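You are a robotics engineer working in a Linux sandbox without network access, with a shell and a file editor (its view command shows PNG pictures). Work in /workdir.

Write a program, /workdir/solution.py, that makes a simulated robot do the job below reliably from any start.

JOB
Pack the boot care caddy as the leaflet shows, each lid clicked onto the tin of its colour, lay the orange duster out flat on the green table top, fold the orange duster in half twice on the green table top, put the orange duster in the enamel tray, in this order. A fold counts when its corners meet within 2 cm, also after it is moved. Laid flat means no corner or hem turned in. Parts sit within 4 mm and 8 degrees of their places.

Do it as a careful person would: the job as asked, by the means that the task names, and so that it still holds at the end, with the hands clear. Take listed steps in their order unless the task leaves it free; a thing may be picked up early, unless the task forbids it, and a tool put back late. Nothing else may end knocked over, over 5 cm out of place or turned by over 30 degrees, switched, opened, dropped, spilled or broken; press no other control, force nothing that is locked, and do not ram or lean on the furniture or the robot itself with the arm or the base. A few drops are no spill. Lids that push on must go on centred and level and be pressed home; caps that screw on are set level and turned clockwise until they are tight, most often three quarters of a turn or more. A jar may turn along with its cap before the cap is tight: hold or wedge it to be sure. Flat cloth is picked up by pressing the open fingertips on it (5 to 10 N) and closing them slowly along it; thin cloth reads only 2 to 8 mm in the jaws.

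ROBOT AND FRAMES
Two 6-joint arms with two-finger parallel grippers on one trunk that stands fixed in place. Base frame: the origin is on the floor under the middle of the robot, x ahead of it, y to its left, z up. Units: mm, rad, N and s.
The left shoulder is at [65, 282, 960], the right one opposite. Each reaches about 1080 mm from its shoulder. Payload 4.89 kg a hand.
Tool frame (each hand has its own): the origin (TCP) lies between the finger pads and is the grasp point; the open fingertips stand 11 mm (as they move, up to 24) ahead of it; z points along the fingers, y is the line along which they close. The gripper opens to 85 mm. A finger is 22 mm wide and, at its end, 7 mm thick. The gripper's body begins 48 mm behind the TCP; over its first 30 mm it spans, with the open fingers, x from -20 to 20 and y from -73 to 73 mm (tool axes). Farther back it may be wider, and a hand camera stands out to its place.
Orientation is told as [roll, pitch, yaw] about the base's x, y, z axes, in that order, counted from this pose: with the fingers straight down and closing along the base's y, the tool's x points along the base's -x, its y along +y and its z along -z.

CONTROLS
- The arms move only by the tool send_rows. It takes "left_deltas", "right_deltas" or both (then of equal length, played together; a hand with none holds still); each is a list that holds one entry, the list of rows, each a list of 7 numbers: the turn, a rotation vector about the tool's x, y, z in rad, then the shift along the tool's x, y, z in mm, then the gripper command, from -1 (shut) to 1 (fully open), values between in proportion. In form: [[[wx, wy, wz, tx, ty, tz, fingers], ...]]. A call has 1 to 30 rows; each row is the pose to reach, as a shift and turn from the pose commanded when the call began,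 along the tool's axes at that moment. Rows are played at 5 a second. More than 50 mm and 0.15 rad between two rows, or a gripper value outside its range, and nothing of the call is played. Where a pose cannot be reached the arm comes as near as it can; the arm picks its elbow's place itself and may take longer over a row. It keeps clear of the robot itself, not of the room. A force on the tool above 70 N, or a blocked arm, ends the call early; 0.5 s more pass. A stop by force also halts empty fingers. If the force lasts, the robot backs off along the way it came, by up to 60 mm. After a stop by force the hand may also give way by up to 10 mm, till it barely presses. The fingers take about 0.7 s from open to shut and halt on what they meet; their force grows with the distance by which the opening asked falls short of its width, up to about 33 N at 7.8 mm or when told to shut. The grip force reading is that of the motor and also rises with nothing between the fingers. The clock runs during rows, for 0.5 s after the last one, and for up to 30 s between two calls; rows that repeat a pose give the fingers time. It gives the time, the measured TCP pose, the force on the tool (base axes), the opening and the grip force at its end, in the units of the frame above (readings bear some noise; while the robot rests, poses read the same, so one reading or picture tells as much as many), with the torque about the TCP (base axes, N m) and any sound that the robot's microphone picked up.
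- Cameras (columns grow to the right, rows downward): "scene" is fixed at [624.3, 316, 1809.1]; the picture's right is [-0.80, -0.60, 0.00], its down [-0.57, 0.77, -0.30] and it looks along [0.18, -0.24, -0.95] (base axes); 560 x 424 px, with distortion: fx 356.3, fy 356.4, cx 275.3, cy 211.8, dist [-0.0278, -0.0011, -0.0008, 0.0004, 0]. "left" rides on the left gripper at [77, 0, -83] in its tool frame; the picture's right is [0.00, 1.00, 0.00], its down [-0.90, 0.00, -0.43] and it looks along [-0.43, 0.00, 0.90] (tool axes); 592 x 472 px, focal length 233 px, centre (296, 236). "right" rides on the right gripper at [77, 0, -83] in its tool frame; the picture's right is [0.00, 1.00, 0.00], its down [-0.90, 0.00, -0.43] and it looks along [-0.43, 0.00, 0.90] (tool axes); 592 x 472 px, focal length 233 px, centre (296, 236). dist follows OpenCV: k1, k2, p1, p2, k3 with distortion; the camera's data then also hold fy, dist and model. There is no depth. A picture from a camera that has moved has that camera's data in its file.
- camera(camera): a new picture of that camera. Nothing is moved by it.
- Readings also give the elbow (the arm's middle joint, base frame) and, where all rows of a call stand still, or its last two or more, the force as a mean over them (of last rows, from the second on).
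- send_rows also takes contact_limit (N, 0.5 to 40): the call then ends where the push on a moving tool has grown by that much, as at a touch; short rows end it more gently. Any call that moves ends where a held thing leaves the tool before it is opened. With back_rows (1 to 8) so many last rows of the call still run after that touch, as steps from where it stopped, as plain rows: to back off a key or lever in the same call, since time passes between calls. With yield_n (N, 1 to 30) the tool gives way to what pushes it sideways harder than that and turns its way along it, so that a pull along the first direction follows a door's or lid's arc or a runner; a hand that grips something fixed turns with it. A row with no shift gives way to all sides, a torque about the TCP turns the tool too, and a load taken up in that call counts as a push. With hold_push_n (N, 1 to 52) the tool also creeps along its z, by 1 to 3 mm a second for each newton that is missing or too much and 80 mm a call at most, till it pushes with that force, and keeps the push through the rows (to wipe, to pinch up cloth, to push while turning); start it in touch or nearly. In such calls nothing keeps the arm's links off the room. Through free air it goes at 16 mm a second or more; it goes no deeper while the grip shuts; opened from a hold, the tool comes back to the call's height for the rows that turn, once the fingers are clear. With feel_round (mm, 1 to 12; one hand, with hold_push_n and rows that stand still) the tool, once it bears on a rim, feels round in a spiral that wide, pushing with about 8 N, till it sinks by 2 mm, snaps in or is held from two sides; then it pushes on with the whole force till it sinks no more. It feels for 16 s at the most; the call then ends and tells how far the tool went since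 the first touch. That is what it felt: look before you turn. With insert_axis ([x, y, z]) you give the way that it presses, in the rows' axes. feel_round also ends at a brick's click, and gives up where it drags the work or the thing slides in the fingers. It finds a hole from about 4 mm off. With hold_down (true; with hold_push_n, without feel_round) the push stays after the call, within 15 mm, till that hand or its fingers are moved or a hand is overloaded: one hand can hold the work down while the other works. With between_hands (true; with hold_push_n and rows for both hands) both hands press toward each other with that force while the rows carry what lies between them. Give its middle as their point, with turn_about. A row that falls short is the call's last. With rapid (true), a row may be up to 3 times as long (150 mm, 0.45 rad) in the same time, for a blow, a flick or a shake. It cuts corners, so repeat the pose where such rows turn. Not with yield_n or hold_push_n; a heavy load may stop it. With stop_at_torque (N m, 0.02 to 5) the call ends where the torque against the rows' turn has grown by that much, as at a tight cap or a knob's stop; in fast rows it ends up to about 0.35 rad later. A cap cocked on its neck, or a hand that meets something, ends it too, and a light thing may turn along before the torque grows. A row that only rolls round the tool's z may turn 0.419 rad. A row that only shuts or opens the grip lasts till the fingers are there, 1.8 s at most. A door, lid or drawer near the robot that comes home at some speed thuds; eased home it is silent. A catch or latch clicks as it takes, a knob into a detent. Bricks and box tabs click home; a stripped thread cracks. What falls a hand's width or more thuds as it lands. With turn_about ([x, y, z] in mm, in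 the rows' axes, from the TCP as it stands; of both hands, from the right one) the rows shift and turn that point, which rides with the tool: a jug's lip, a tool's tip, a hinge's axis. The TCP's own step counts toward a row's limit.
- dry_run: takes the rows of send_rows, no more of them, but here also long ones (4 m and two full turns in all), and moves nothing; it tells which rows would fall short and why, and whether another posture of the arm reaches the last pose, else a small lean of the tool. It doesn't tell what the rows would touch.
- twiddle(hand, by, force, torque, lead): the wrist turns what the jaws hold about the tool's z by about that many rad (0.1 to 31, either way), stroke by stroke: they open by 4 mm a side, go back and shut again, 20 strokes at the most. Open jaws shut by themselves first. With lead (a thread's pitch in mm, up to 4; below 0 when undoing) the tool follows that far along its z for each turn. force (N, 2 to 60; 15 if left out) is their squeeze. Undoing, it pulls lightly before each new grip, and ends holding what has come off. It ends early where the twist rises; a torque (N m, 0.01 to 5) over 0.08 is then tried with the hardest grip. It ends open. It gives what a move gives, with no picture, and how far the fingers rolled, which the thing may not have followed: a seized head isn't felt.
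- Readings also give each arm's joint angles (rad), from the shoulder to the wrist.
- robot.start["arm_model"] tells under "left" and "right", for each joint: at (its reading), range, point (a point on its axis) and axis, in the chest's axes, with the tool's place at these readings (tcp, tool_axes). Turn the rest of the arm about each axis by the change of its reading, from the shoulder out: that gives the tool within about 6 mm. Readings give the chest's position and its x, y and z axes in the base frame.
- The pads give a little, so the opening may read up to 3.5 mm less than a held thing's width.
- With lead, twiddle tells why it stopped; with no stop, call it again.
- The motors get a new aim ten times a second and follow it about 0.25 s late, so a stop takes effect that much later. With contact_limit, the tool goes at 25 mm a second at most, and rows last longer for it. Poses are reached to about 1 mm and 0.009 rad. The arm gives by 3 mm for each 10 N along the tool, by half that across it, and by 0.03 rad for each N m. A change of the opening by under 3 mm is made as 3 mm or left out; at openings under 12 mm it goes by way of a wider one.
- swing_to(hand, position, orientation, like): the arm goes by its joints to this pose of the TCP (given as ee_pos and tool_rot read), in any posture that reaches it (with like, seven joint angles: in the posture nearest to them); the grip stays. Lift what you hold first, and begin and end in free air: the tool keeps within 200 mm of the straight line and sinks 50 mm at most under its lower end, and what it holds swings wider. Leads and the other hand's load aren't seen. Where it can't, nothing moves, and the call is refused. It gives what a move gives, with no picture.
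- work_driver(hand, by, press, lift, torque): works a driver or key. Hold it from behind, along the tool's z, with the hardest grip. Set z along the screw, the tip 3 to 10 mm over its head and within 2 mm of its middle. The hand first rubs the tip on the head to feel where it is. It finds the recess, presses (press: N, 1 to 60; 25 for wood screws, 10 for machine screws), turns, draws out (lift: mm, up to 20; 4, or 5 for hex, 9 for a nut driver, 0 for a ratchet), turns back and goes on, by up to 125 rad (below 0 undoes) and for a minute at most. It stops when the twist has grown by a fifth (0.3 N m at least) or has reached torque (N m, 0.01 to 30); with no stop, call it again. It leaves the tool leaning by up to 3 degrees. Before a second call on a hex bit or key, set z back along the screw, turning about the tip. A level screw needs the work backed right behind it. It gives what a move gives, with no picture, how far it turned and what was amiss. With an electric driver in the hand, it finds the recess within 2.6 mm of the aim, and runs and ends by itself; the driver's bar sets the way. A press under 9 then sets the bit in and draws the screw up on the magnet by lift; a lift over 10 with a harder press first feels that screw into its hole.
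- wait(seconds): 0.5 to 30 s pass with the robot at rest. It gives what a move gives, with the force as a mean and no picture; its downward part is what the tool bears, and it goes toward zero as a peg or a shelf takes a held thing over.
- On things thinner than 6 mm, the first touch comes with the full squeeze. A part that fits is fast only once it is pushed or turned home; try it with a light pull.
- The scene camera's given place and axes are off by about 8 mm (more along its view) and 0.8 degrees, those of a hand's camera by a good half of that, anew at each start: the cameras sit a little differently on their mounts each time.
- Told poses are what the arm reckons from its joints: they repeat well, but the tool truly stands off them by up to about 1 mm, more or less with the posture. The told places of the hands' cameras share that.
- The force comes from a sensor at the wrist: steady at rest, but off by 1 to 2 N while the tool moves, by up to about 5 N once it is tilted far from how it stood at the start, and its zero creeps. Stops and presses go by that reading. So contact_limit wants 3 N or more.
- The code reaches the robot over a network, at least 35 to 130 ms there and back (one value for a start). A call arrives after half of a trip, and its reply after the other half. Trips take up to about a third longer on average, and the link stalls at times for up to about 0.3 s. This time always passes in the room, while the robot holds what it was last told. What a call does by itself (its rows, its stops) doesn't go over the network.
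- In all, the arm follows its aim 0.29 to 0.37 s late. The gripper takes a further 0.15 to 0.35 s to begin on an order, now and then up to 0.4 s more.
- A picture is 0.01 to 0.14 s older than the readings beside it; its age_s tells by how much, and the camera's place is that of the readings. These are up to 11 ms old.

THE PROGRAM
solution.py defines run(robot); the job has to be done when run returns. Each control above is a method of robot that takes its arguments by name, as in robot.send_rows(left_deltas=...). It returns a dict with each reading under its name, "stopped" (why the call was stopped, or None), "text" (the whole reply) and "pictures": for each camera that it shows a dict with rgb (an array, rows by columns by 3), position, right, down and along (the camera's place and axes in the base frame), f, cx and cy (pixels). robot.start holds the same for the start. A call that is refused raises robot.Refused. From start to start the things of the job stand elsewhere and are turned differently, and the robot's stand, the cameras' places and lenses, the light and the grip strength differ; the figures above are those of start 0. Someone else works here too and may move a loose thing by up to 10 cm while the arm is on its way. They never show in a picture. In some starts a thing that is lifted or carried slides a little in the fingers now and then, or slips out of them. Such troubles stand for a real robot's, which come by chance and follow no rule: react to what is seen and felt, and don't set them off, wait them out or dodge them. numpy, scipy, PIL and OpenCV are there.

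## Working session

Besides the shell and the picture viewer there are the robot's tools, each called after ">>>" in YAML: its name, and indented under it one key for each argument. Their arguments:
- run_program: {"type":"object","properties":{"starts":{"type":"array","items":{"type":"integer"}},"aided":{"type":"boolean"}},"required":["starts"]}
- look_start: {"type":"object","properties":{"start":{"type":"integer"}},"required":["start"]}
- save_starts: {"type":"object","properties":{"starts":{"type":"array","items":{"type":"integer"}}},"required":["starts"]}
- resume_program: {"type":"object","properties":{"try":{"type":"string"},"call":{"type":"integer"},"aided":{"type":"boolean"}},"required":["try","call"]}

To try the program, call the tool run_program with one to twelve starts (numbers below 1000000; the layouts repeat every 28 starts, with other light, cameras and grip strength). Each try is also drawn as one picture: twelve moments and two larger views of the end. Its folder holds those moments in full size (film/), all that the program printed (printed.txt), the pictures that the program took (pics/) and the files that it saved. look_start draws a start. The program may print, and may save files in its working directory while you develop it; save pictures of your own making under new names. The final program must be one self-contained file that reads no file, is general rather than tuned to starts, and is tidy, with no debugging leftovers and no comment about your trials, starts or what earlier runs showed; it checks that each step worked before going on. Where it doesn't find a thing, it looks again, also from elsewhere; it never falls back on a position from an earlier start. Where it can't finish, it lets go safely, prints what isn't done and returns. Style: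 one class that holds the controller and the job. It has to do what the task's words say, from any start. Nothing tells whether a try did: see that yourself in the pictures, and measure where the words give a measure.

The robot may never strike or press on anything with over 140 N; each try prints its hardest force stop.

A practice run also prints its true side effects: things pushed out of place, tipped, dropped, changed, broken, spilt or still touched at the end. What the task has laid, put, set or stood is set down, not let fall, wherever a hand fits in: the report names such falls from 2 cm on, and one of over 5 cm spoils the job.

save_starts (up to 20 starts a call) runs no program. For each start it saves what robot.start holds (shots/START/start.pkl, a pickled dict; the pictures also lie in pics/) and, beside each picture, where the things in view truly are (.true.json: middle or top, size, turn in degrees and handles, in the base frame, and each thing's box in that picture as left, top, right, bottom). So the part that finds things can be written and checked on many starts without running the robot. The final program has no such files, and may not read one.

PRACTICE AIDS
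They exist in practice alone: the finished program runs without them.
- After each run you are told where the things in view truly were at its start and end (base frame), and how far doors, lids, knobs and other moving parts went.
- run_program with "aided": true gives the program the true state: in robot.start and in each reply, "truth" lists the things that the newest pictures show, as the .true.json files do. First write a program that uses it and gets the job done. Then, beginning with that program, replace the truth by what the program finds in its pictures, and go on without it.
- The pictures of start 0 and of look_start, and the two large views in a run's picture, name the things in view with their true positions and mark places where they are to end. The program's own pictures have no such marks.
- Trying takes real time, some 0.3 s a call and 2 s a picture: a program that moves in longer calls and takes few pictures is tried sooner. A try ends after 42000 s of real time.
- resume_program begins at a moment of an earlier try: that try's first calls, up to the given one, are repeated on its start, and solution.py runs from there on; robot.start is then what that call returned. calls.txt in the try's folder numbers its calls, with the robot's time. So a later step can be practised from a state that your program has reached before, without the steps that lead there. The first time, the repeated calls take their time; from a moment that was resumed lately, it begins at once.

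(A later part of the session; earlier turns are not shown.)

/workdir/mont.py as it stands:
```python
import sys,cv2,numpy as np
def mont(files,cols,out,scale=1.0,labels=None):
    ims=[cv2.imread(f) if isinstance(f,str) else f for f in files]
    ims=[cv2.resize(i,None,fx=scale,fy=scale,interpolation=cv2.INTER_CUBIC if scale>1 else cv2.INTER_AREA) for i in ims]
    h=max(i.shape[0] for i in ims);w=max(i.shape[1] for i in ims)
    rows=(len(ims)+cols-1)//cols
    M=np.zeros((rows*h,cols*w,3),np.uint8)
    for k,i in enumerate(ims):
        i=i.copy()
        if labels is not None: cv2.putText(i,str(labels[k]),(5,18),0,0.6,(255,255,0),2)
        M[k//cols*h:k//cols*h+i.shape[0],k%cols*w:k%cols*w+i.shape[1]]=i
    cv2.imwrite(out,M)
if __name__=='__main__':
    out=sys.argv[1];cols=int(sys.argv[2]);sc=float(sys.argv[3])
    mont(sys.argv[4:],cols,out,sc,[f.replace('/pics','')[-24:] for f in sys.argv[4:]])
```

View /workdir/v/a.png

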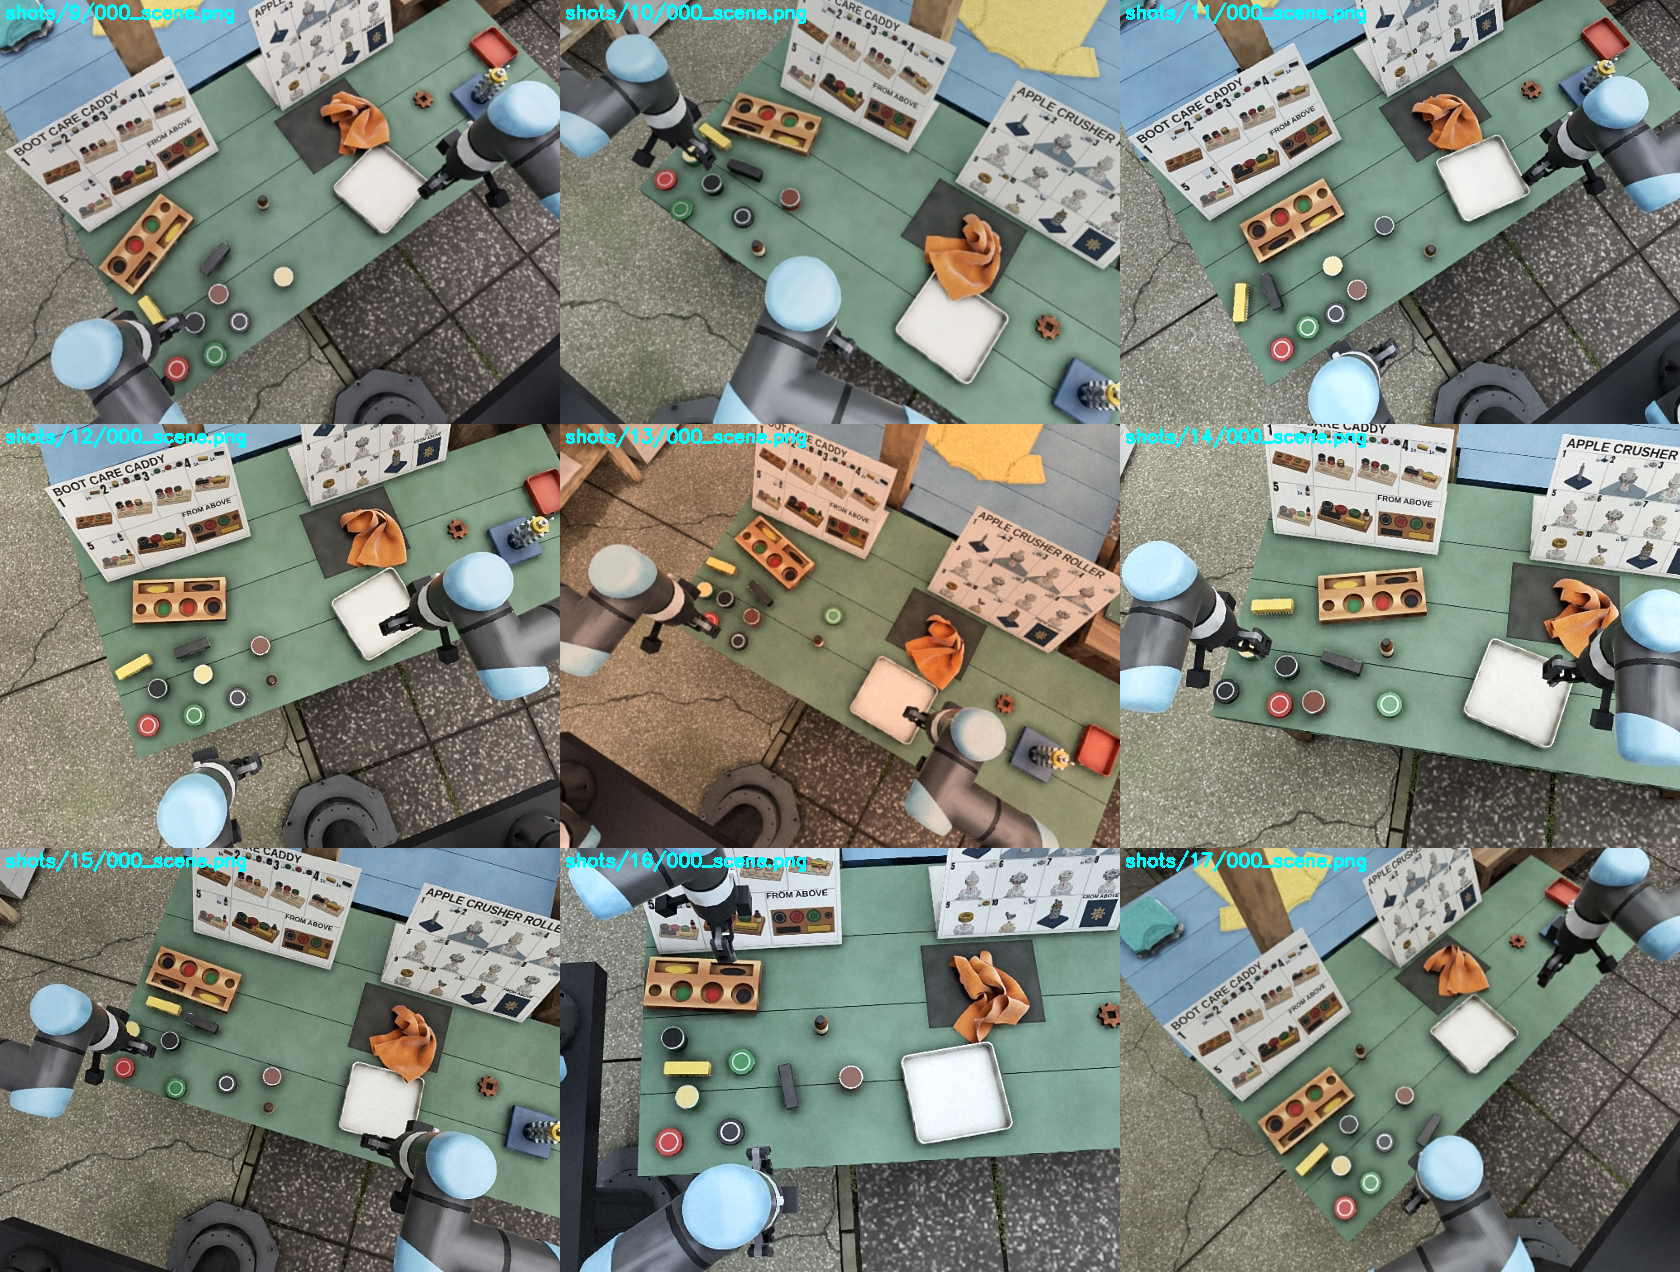

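View /workdir/v/b.png

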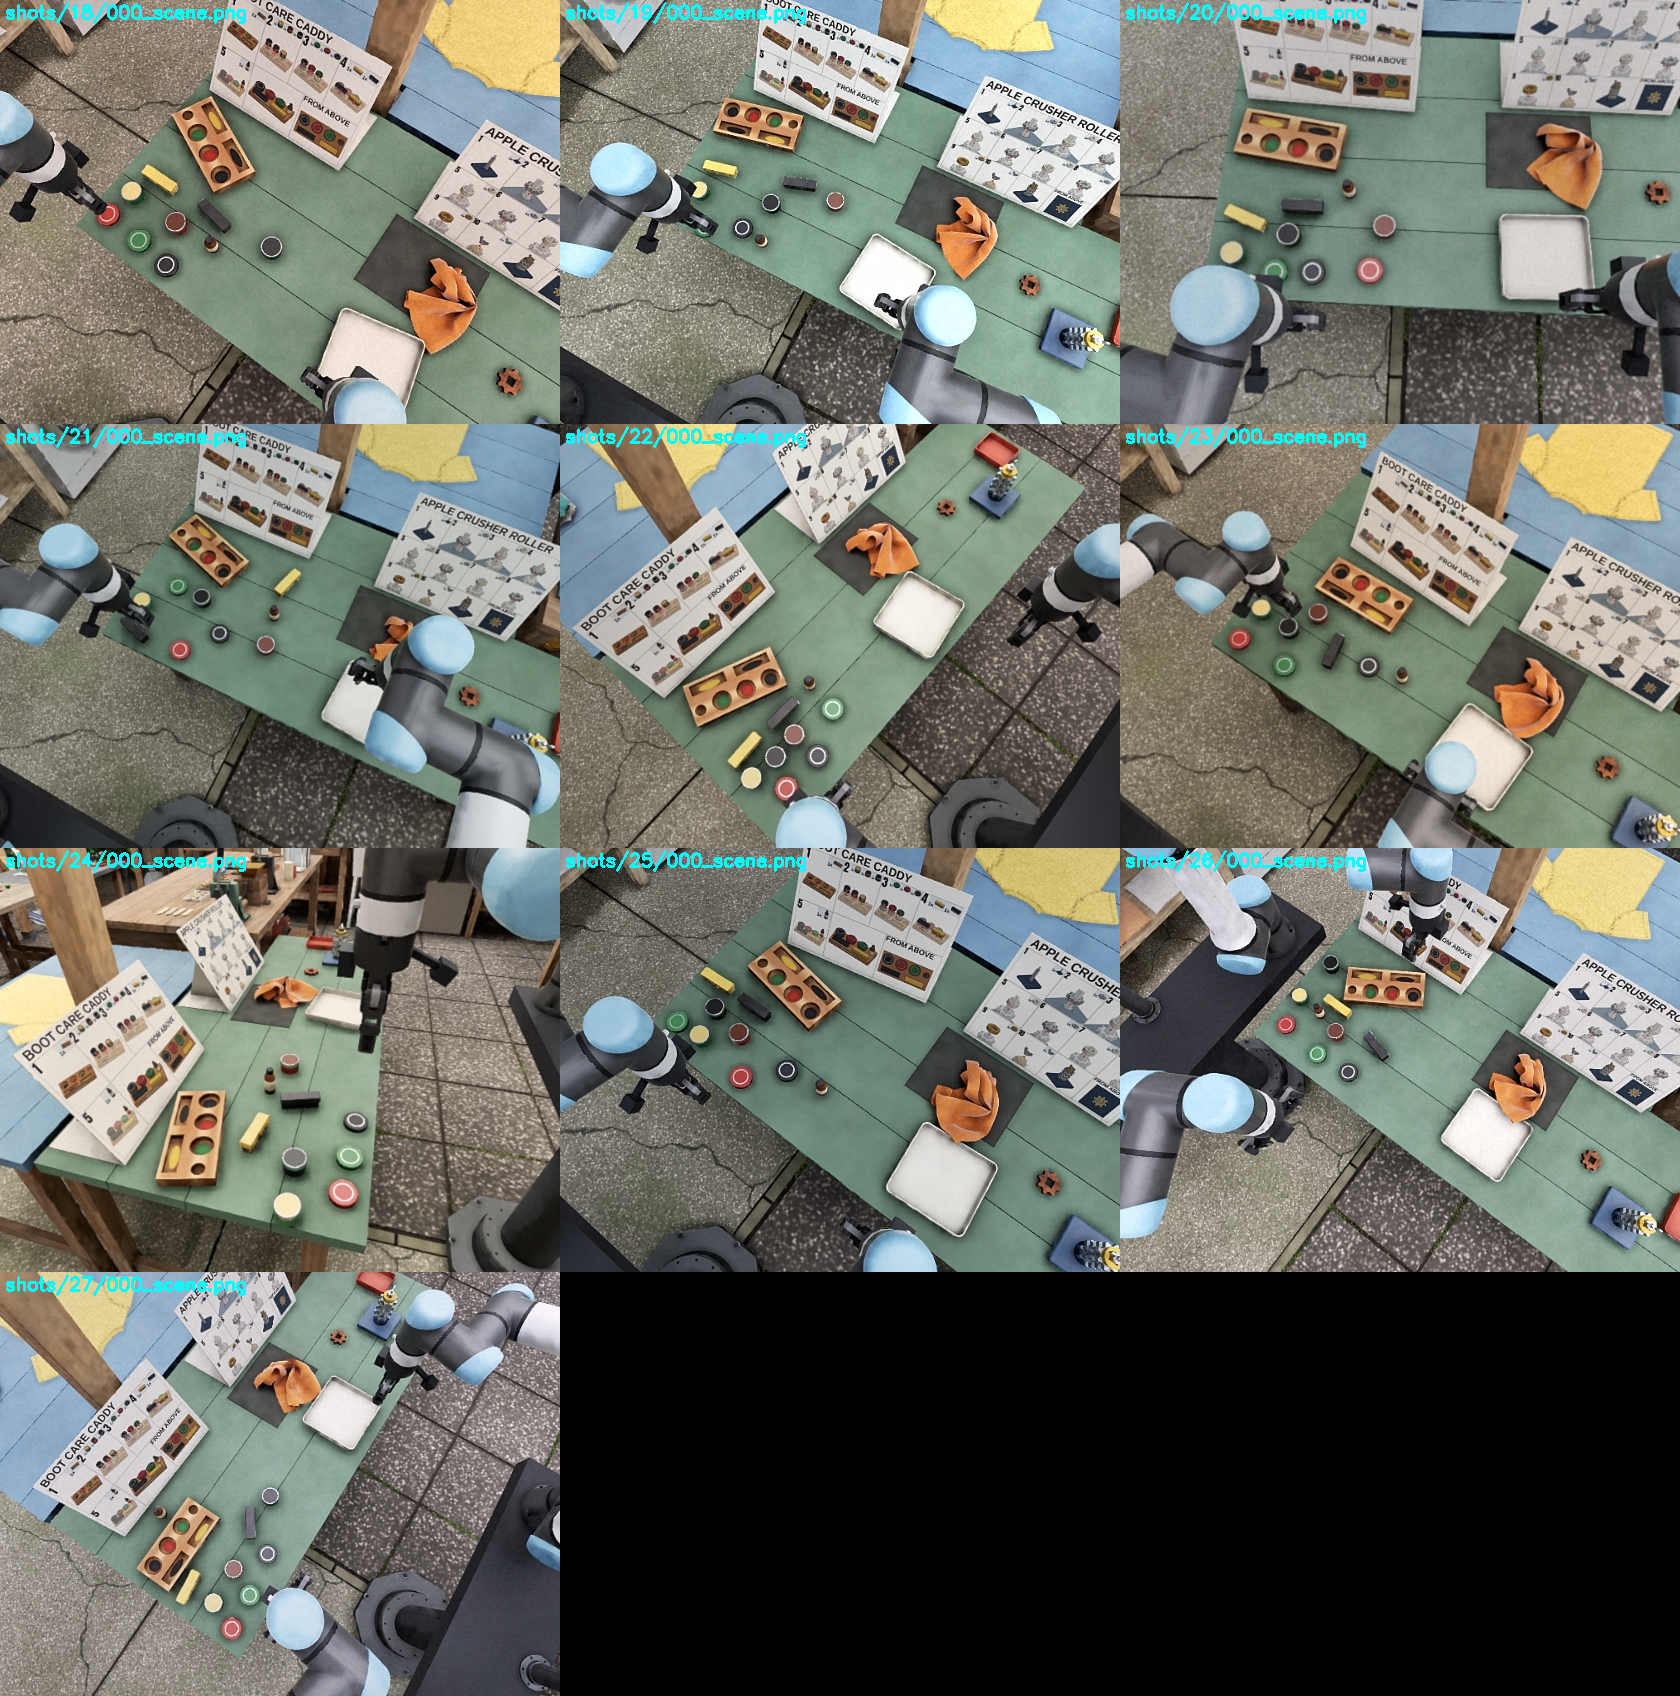

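```bash
mkdir -p /workdir/dev; cd /workdir; cat > dev/xlib.py <<'E'
import time, pickle, os, json
import numpy as np, cv2
from scipy.spatial.transform import Rotation as Rot, Slerp
R0=np.diag([-1.,1.,-1.])
def rpy2R(r): return Rot.from_euler('xyz',r).as_matrix()@R0
def R2rpy(R): return Rot.from_matrix(R@R0).as_euler('xyz')
def Rz(a): return Rot.from_rotvec([0,0,a]).as_matrix()
def toolR(yaw,tilt=0.):
    # tilt>0: fingers lean toward the heading (away from camera side)
    return Rz(yaw)@Rot.from_rotvec([0,-tilt,0]).as_matrix()@R0
class X:
    def __init__(s,robot):
        s.r=robot; s.last=dict(robot.start); s.cmd={}; s.g={}; s.n=0
        for h in('left','right'):
            s.sync(h); s.g[h]=1. if s.last[h+'_width']>80 else (-1. if s.last[h+'_width']<60 else 0.)
    def pose(s,h): return np.array(s.last[h+'_ee_pos'],float),rpy2R(s.last[h+'_tool_rot'])
    def sync(s,h): s.cmd[h]=s.pose(h)
    def up(s,o):
        s.last.update(o); return o
    def truth(s):
        return {t['name']:t for t in s.last['truth']} if isinstance(s.last['truth'],list) else {t['name']:t for t in s.last['truth']['things']}
    def rows(s,seqs,**kw):
        n=max(len(v) for v in seqs.values())
        for a in range(0,n,30):
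            args={}
            for h,seq in seqs.items():
                seq=seq+[seq[-1]]*(n-len(seq))
                p0,Q0=s.cmd[h]
                args[h+'_deltas']=[[[*map(float,Rot.from_matrix(Q0.T@R).as_rotvec()),*map(float,Q0.T@(p-p0)),float(g)] for p,R,g in seq[a:a+30]]]
                s.cmd[h]=seq[a:a+30][-1][:2]; s.g[h]=seq[a:a+30][-1][2]
            t=time.time()
            o=s.up(s.r.send_rows(**args,**kw))
            if o['stopped'] or kw.get('hold_push_n'):
                print('STOP',o['stopped'])
                for h in seqs: s.sync(h)
                if o['stopped']: break
        return o
    def line(s,h,p=None,R=None,g=None,step=40,rstep=.13,frm=None):
        p0,Q0=frm or s.cmd[h]
        p=p0 if p is None else np.array(p,float); R=Q0 if R is None else R
        g=s.g[h] if g is None else g
        w=Rot.from_matrix(Q0.T@R).as_rotvec()
        n=int(max(1,np.ceil(np.linalg.norm(p-p0)/step),np.ceil(np.linalg.norm(w)/rstep)))
        return [(p0+(p-p0)*k/n,Q0@Rot.from_rotvec(w*k/n).as_matrix(),g) for k in range(1,n+1)]
    def go(s,h,p=None,R=None,g=None,step=40,hold=1,**kw):
        seq=s.line(h,p,R,g,step); seq+=[seq[-1]]*hold
        o=s.rows({h:seq},**kw); s.show(h); return o
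    def show(s,h,tag=''):
        o=s.last
        print(tag,h,'t',o['time_s'],o[h+'_ee_pos'],o[h+'_tool_rot'],'err',np.round(s.pose(h)[0]-s.cmd[h][0],1),'F',o[h+'_contact_force'],'w',o[h+'_width'],'gf',o[h+'_grasp_force'],'q',o[h+'_joint angles'],flush=True)
    def pic(s,c):
        o=s.r.camera(camera=c)
        if 'truth' in o: s.last['truth']=o['truth']
        return o['pictures'][c]
E
cat > dev/e1.py <<'E'
def run(robot):
    x=X(robot)
    print(os.getcwd(), os.listdir('.'), [a for a in dir(robot) if a[0]!='_'])
    print(robot.start.keys())
    t=time.time()
    o=x.go('left',[800,330,950],toolR(0,0.5))
    print(time.time()-t,o.keys()); print(o['text']); print(o['pictures'].keys())
    t=time.time()
    o=robot.camera(camera='left'); print(time.time()-t,o.keys(),o['text'])
    x.go('left',[960,250,940],toolR(0,0.75)); x.pic('left')
    x.go('left',[1000,340,900],toolR(0,0.6)); x.pic('left')
    x.go('left',[1000,200,900],toolR(0,0.6)); x.pic('left')
    x.go('left',[960,350,860],toolR(0,0.1)); x.pic('left')
    x.go('left',[820,330,850],toolR(0,0)); x.pic('left')
    x.go('left',[800,330,880],toolR(0,0.5)); x.pic('left')
    x.go('left',[700,330,820],toolR(0,0)); x.pic('left')
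    x.go('left',[700,140,880],toolR(0,0)); x.pic('left')
    x.go('left',[860,140,880],toolR(0,0.3)); x.pic('left')
    x.go('right',[900,-320,900],toolR(0,0.0)); x.pic('right')
    x.go('right',[880,-320,880],toolR(0,-0.3)); x.pic('right')
    x.pic('scene')
    p,R=x.cmd['right']
    o=robot.dry_run(right_deltas=[[[0,0,0,-100,0,0,1],[0,0,0,-200,0,0,1]]]); print(o)
E
cat dev/xlib.py dev/e1.py > solution.py
```

```text
(no output)
```

>>> run_program:
  starts: [0]
  aided: true

```text
start 0: the program ran to its end; ended at 24 s after 26 calls; force stops 0; side effects: none; picture: runs/003_start0/film.png
truly, at the start (base frame, mm): boot care caddy middle [956.0, 351.0, 753.0], turned -92.0 degrees; black polish tin middle [733.0, 222.0, 757.0], turned 140.0 degrees; red polish tin middle [790.0, 25.0, 757.0], turned -13.0 degrees; green polish tin middle [745.0, 407.0, 757.0], turned 74.0 degrees; black shoe brush middle [941.0, 154.0, 757.0], turned -108.0 degrees; yellow shoe brush middle [823.0, 306.0, 757.0], turned -99.0 degrees; leather oil bottle middle [871.0, 130.0, 777.0], turned -4.0 degrees; black tin lid middle [667.0, 135.0, 746.0], turned -94.0 degrees; red tin lid middle [646.0, 439.0, 746.0], turned 39.0 degrees; green tin lid middle [693.0, 322.0, 746.0], turned -125.0 degrees; orange duster middle [941.0, -319.0, 763.0], its own corners [[997.0, -248.0, 744.0], [1008.0, -305.0, 750.0], [828.0, -340.0, 741.0], [893.0, -220.0, 747.0]], 28% lying open; green table top top [850.0, -210.0, 740.0], turned -90.0 degrees; tray top [726.0, -229.0, 744.0], turned -95.0 degrees; enamel tray middle [726.0, -229.0, 752.0], turned -95.0 degrees
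truly, at the end (base frame, mm): boot care caddy middle [956.0, 351.0, 753.0], turned -92.0 degrees; black polish tin middle [733.0, 222.0, 757.0], turned 140.0 degrees; red polish tin middle [790.0, 25.0, 757.0], turned -13.0 degrees; green polish tin middle [745.0, 407.0, 757.0], turned 74.0 degrees; black shoe brush middle [941.0, 154.0, 757.0], turned -108.0 degrees; yellow shoe brush middle [823.0, 306.0, 757.0], turned -99.0 degrees; leather oil bottle middle [871.0, 130.0, 777.0], turned -4.0 degrees; black tin lid middle [667.0, 135.0, 746.0], turned -94.0 degrees; red tin lid middle [646.0, 439.0, 746.0], turned 39.0 degrees; green tin lid middle [693.0, 322.0, 746.0], turned -125.0 degrees; orange duster middle [941.0, -319.0, 763.0], its own corners [[997.0, -248.0, 744.0], [1008.0, -305.0, 750.0], [828.0, -340.0, 741.0], [893.0, -220.0, 747.0]], 28% lying open; green table top top [850.0, -210.0, 740.0], turned -90.0 degrees; tray top [726.0, -229.0, 744.0], turned -95.0 degrees; enamel tray middle [726.0, -229.0, 752.0], turned -95.0 degrees; rusty toothed disc middle [880.0, -540.0, 746.0], turned -90.0 degrees; leaflet middle [1184.0, -385.0, 873.0], turned -90.0 degrees
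short by 92.0 mm and 0.0 rad; no clear posture reaches the last pose from here)', 'truth': [{'name': 'boot care caddy', 'centre': [956.0, 351.0, 753.0], 'size': [250.0, 116.0, 26.0], 'yaw': -92.0, 'tilt': 0, 'foot_top_z': [740.0, 766.0]}, {'name': 'black polish tin', 'centre': [733.0, 222.0, 757.0], 'size': [50.0, 50.0, 34.0], 'yaw': 140.0, 'tilt': 0, 'foot_top_z': [740.0, 774.0]}, {'name': 'red polish tin', 'centre': [790.0, 25.0, 757.0], 'size': [50.0, 50.0, 34.0], 'yaw': -13.0, 'tilt': 0, 'foot_top_z': [740.0, 774.0]}, {'name': 'green polish tin', 'centre': [745.0, 407.0, 757.0], 'size': [50.0, 50.0, 34.0], 'yaw': 74.0, 'tilt': 0, 'foot_top_z': [740.0, 774.0]}, {'name': 'black shoe brush', 'centre': [941.0, 154.0, 757.0], 'size': [96.0, 28.0, 34.0], 'yaw': -108.0, 'tilt': 0, 'foot_top_z': [740.0, 774.0]}, {'name': 'yellow shoe brush', 'centre': [823.0, 306.0, 757.0], 'size': [96.0, 28.0, 34.0], 'yaw': -99.0, 'tilt': 0, 'foot_top_z': [740.0, 774.0]}, {'name': 'leather oil bottle', 'centre': [871.0, 130.0, 777.0], 'size': [28.0, 28.0, 75.0], 'yaw': -4.0, 'tilt': 0, 'foot_top_z': [740.0, 815.0]}, {'name': 'black tin lid', 'centre': [667.0, 135.0, 746.0], 'size': [57.0, 57.0, 12.0], 'yaw': -94.0, 'tilt': 0, 'foot_top_z': [740.0, 752.0]}, {'name': 'red tin lid', 'centre': [646.0, 439.0, 746.0], 'size': [57.0, 57.0, 12.0], 'yaw': 39.0, 'tilt': 0, 'foot_top_z': [740.0, 752.0]}, {'name': 'green tin lid', 'centre': [693.0, 322.0, 746.0], 'size': [57.0, 57.0, 12.0], 'yaw': -125.0, 'tilt': 0, 'foot_top_z': [740.0, 752.0]}, {'name': 'orange duster', 'centre': [941.0, -319.0, 763.0], 'corners': [[1020.0, -264.0, 745.0], [893.0, -220.0, 747.0], [813.0, -361.0, 753.0], [953.0, -403.0, 749.0]], 'top_z': 822.0, 'own_corners': [[997.0, -248.0, 744.0], [1008.0, -305.0, 750.0], [828.0, -340.0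, 741.0], [893.0, -220.0, 747.0]], 'lies_open': 0.28}, {'name': 'green table top', 'top': [850.0, -210.0, 740.0], 'size': [1420.0, 520.0], 'yaw': -90.0}, {'name': 'tray', 'top': [726.0, -229.0, 744.0], 'size': [194.0, 184.0], 'yaw': -95.0}, {'name': 'enamel tray', 'centre': [726.0, -229.0, 752.0], 'size': [200.0, 190.0, 25.0], 'yaw': -95.0, 'tilt': 0, 'foot_top_z': [740.0, 765.0]}, {'name': 'rusty toothed disc', 'centre': [880.0, -540.0, 746.0], 'size': [58.0, 58.0, 12.0], 'yaw': -90.0, 'tilt': 0, 'foot_top_z': [740.0, 752.0]}, {'name': 'leaflet', 'centre': [1184.0, -385.0, 873.0], 'size': [420.0, 193.0, 265.0], 'yaw': -90.0, 'tilt': 0, 'foot_top_z': [740.0, 1005.0]}], 'pictures': {}}
```

```bash
cd /workdir; ls -R runs | head -80; cut -c1-700 runs/003_start0/printed.txt; cat runs/003_start0/calls.txt | cut -c1-200
```

```text
runs:
003_start0

runs/003_start0:
calls.txt
film
film.png
pics
printed.txt
solution.py

runs/003_start0/film:
00_0s.png
01_6s.png
02_6s.png
03_11s.png
04_11s.png
05_17s.png
06_17s.png
07_22s.png
08_22s.png
09_24s.png
10_24s.png
11_24s.png

runs/003_start0/pics:
000_left.json
000_left.png
000_right.json
000_right.png
000_scene.json
000_scene.png
002_left.json
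002_left.png
004_left.json
004_left.png
007_left.json
007_left.png
009_left.json
009_left.png
011_left.json
011_left.png
014_left.json
014_left.png
016_left.json
016_left.png
018_left.json
018_left.png
021_left.json
021_left.png
023_left.json
023_left.png
025_right.json
025_right.png
028_right.json
028_right.png
029_scene.json
029_scene.png
/workdir/runs/003_start0 ['.link', 'solution.py', 'printed.txt', 'pics'] ['Refused', 'start']
dict_keys(['stopped', 'text', 'time_s', 'left_ee_pos', 'left_tool_rot', 'left_contact_force', 'left_moment', 'left_width', 'left_grasp_force', 'left_joint angles', 'left_elbow', 'right_ee_pos', 'right_tool_rot', 'right_contact_force', 'right_moment', 'right_width', 'right_grasp_force', 'right_joint angles', 'right_elbow', 'chest position', 'chest axes', 'truth', 'pictures', 'arm_model'])
 left t 2.1 [799.7, 330.3, 949.9] [0.003, -0.497, -0.002] err [-0.3  0.3 -0.1] F [0.8, 1.5, 2.4] w 85.1 gf 0.0 q [-0.07, 0.497, 0.0, 1.665, 2.66, 1.539, -0.063]
4.750182390213013 dict_keys(['stopped', 'text', 'time_s', 'left_ee_pos', 'left_tool_rot', 'left_contact_force', 'left_moment', 'left_width', 'left_grasp_force', 'left_joint angles', 'left_elbow', 'right_ee_pos', 'right_tool_rot', 'right_contact_force', 'right_moment', 'right_width', 'right_grasp_force', 'right_joint angles', 'right_elbow', "left joints allow a turn about the tool's z of", 'chest position', 'chest axes', 'truth', 'pictures'])
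time_s: 2.1
left_ee_pos: [799.7, 330.3, 949.9]
left_tool_rot: [0.003, -0.497, -0.002]
left_contact_force: [0.8, 1.5, 2.4]
left_moment: [-0.15, 0.28, -0.08]
left_width: 85.1
left_grasp_force: 0.0
left_joint angles: [-0.07, 0.497, 0.0, 1.665, 2.66, 1.539, -0.063]
left_elbow: [263.0, 427.0, 1333.1]
right_ee_pos: [569.3, -183.1, 1081.6]
right_tool_rot: [0.002, -0.002, 0.0]
right_contact_force: [0.1, 0.1, -0.1]
right_moment: [-0.01, 0.01, 0.0]
right_width: 85.1
right_grasp_force: 0.1
right_joint angles: [0.194, 0.134, 0.0, 1.583, 1.721, 1.571, 0.194]
right_elbow: [114.9, -402.2, 1381.1]
left joints allow a turn about the tool's z of: [2.967, -2.967]
chest position: [0.1, -0.1, 960.0]
chest axes: [[1.0, 0.0, 0.0001], [0.0, 1.0, 0.0], [-0.0001, 0.0, 1.0]]
dict_keys([])
1.7832627296447754 dict_keys(['stopped', 'text', 'taken', 'truth', 'pictures']) taken
 left t 4.2 [959.3, 250.2, 940.2] [-0.003, -0.747, 0.003] err [-0.7  0.2  0.2] F [1.6, 2.7, 3.5] w 85.1 gf 0.1 q [0.049, 0.866, 0.0, 1.199, 2.81, 1.604, 0.038]
 left t 5.8 [1000.1, 340.8, 899.4] [0.002, -0.6, 0.002] err [ 0.1  0.8 -0.6] F [1.6, 1.8, 3.0] w 85.1 gf 0.1 q [-0.068, 0.981, 0.0, 0.993, 2.573, 1.536, -0.054]
 left t 7.6 [999.3, 200.1, 900.3] [0.003, -0.6, 0.0] err [-0.7  0.1  0.3] F [1.2, 2.2, 2.7] w 85.1 gf 0.1 q [0.106, 1.049, 0.0, 0.855, 2.501, 1.635, 0.089]
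 left t 9.6 [960.0, 350.5, 859.9] [-0.002, -0.103, 0.003] err [ 0.   0.5 -0.1] F [0.7, 0.7, 1.1] w 85.1 gf 0.0 q [-0.075, 1.11, 0.0, 0.613, 1.824, 1.56, -0.072]
 left t 11.4 [819.4, 330.2, 849.8] [-0.002, 0.0, 0.003] err [-0.6  0.2 -0.2] F [0.7, -0.3, 0.7] w 85.1 gf 0.0 q [-0.059, 0.782, 0.0, 1.236, 2.018, 1.569, -0.056]
 left t 13.2 [799.6, 330.2, 879.8] [-0.002, -0.499, 0.005] err [-0.4  0.2 -0.2] F [1.4, 2.1, 2.5] w 85.1 gf 0.1 q [-0.072, 0.6, 0.0, 1.717, 2.815, 1.538, -0.058]
 left t 14.9 [699.9, 329.8, 820.2] [0.002, -0.002, 0.003] err [-0.1 -0.2  0.2] F [0.5, 0.3, 0.1] w 85.1 gf 0.1 q [-0.068, 0.579, 0.0, 1.695, 2.276, 1.571, -0.065]
 left t 16.9 [699.4, 139.6, 880.0] [0.002, -0.002, 0.003] err [-0.6 -0.4  0. ] F [0.3, 0.5, 0.4] w 85.1 gf 0.1 q [0.22, 0.604, 0.0, 1.468, 2.073, 1.573, 0.225]
 left t 18.7 [859.4, 140.1, 879.9] [0.003, -0.297, 0.002] err [-0.6  0.1 -0.1] F [0.3, 1.2, 1.4] w 85.1 gf 0.0 q [0.195, 0.84, 0.0, 1.154, 2.285, 1.632, 0.19]
 right t 21.9 [899.3, -320.4, 899.0] [0.002, 0.0, 0.0] err [-0.7 -0.4 -1. ] F [0.0, 0.2, 0.2] w 85.1 gf 0.1 q [-0.042, 0.958, 0.0, 0.777, 1.735, 1.569, -0.042]
 right t 23.6 [879.6, -320.3, 879.9] [-0.004, 0.298, 0.0] err [-0.4 -0.3 -0.1] F [0.0, 0.9, -1.0] w 85.1 gf 0.0 q [-0.037, 1.236, 0.0, 0.23, 1.168, 1.587, -0.035]
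{'stopped': None, 'text': 'right hand would fall short: row 1, 2 (row 1: joint 3 at its end (1 is at the shoulder); short by 92.0 mm and 0.0 rad; no clear posture reaches the last pose from here)', 'right hand would fall short': 'row 1, 2 (row 1: joint 3 at its end (1 is at the shoulder); short by 92.0 mm and 0.0 rad; no clear posture reaches the last pose from here)', 'truth': [{'name': 'boot care caddy', 'centre': [956.0, 351.0, 753.0], 'size': [250.0, 116.0, 26.0], 'yaw': -92.0, 'tilt': 0, 'foot_top_z': [740.0, 766.0]}, {'name': 'black polish tin', 'centre': [733.0, 222.0, 757.0], 'size': [50.0, 50.0, 34.0], 'yaw': 140.0, 'tilt': 0, 'foot_top_z': [740.0, 774.0]}, {'name': 'red polish tin'
1 2.1 s send_rows
2 2.3 s camera
3 4.2 s send_rows
4 4.3 s camera
5 5.8 s send_rows
6 5.9 s camera
7 7.6 s send_rows
8 7.7 s camera
9 9.6 s send_rows
10 9.7 s camera
11 11.4 s send_rows
12 11.4 s camera
13 13.2 s send_rows
14 13.2 s camera
15 14.9 s send_rows
16 15.0 s camera
17 16.9 s send_rows
18 17.0 s camera
19 18.7 s send_rows
20 18.8 s camera
21 21.9 s send_rows
22 21.9 s camera
23 23.6 s send_rows
24 23.6 s camera
25 23.7 s camera
26 23.8 s dry_run
```

```bash
cd /workdir; P=runs/003_start0/pics; python3 mont.py v/a.png 2 1.6 $P/{002,004,007,009}_left.png; python3 mont.py v/b.png 2 1.6 $P/{011,014,016,018}_left.png; python3 mont.py v/c.png 2 1.6 $P/{021,023}_left.png $P/{025,028}_right.png
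```

```text
(no output)
```

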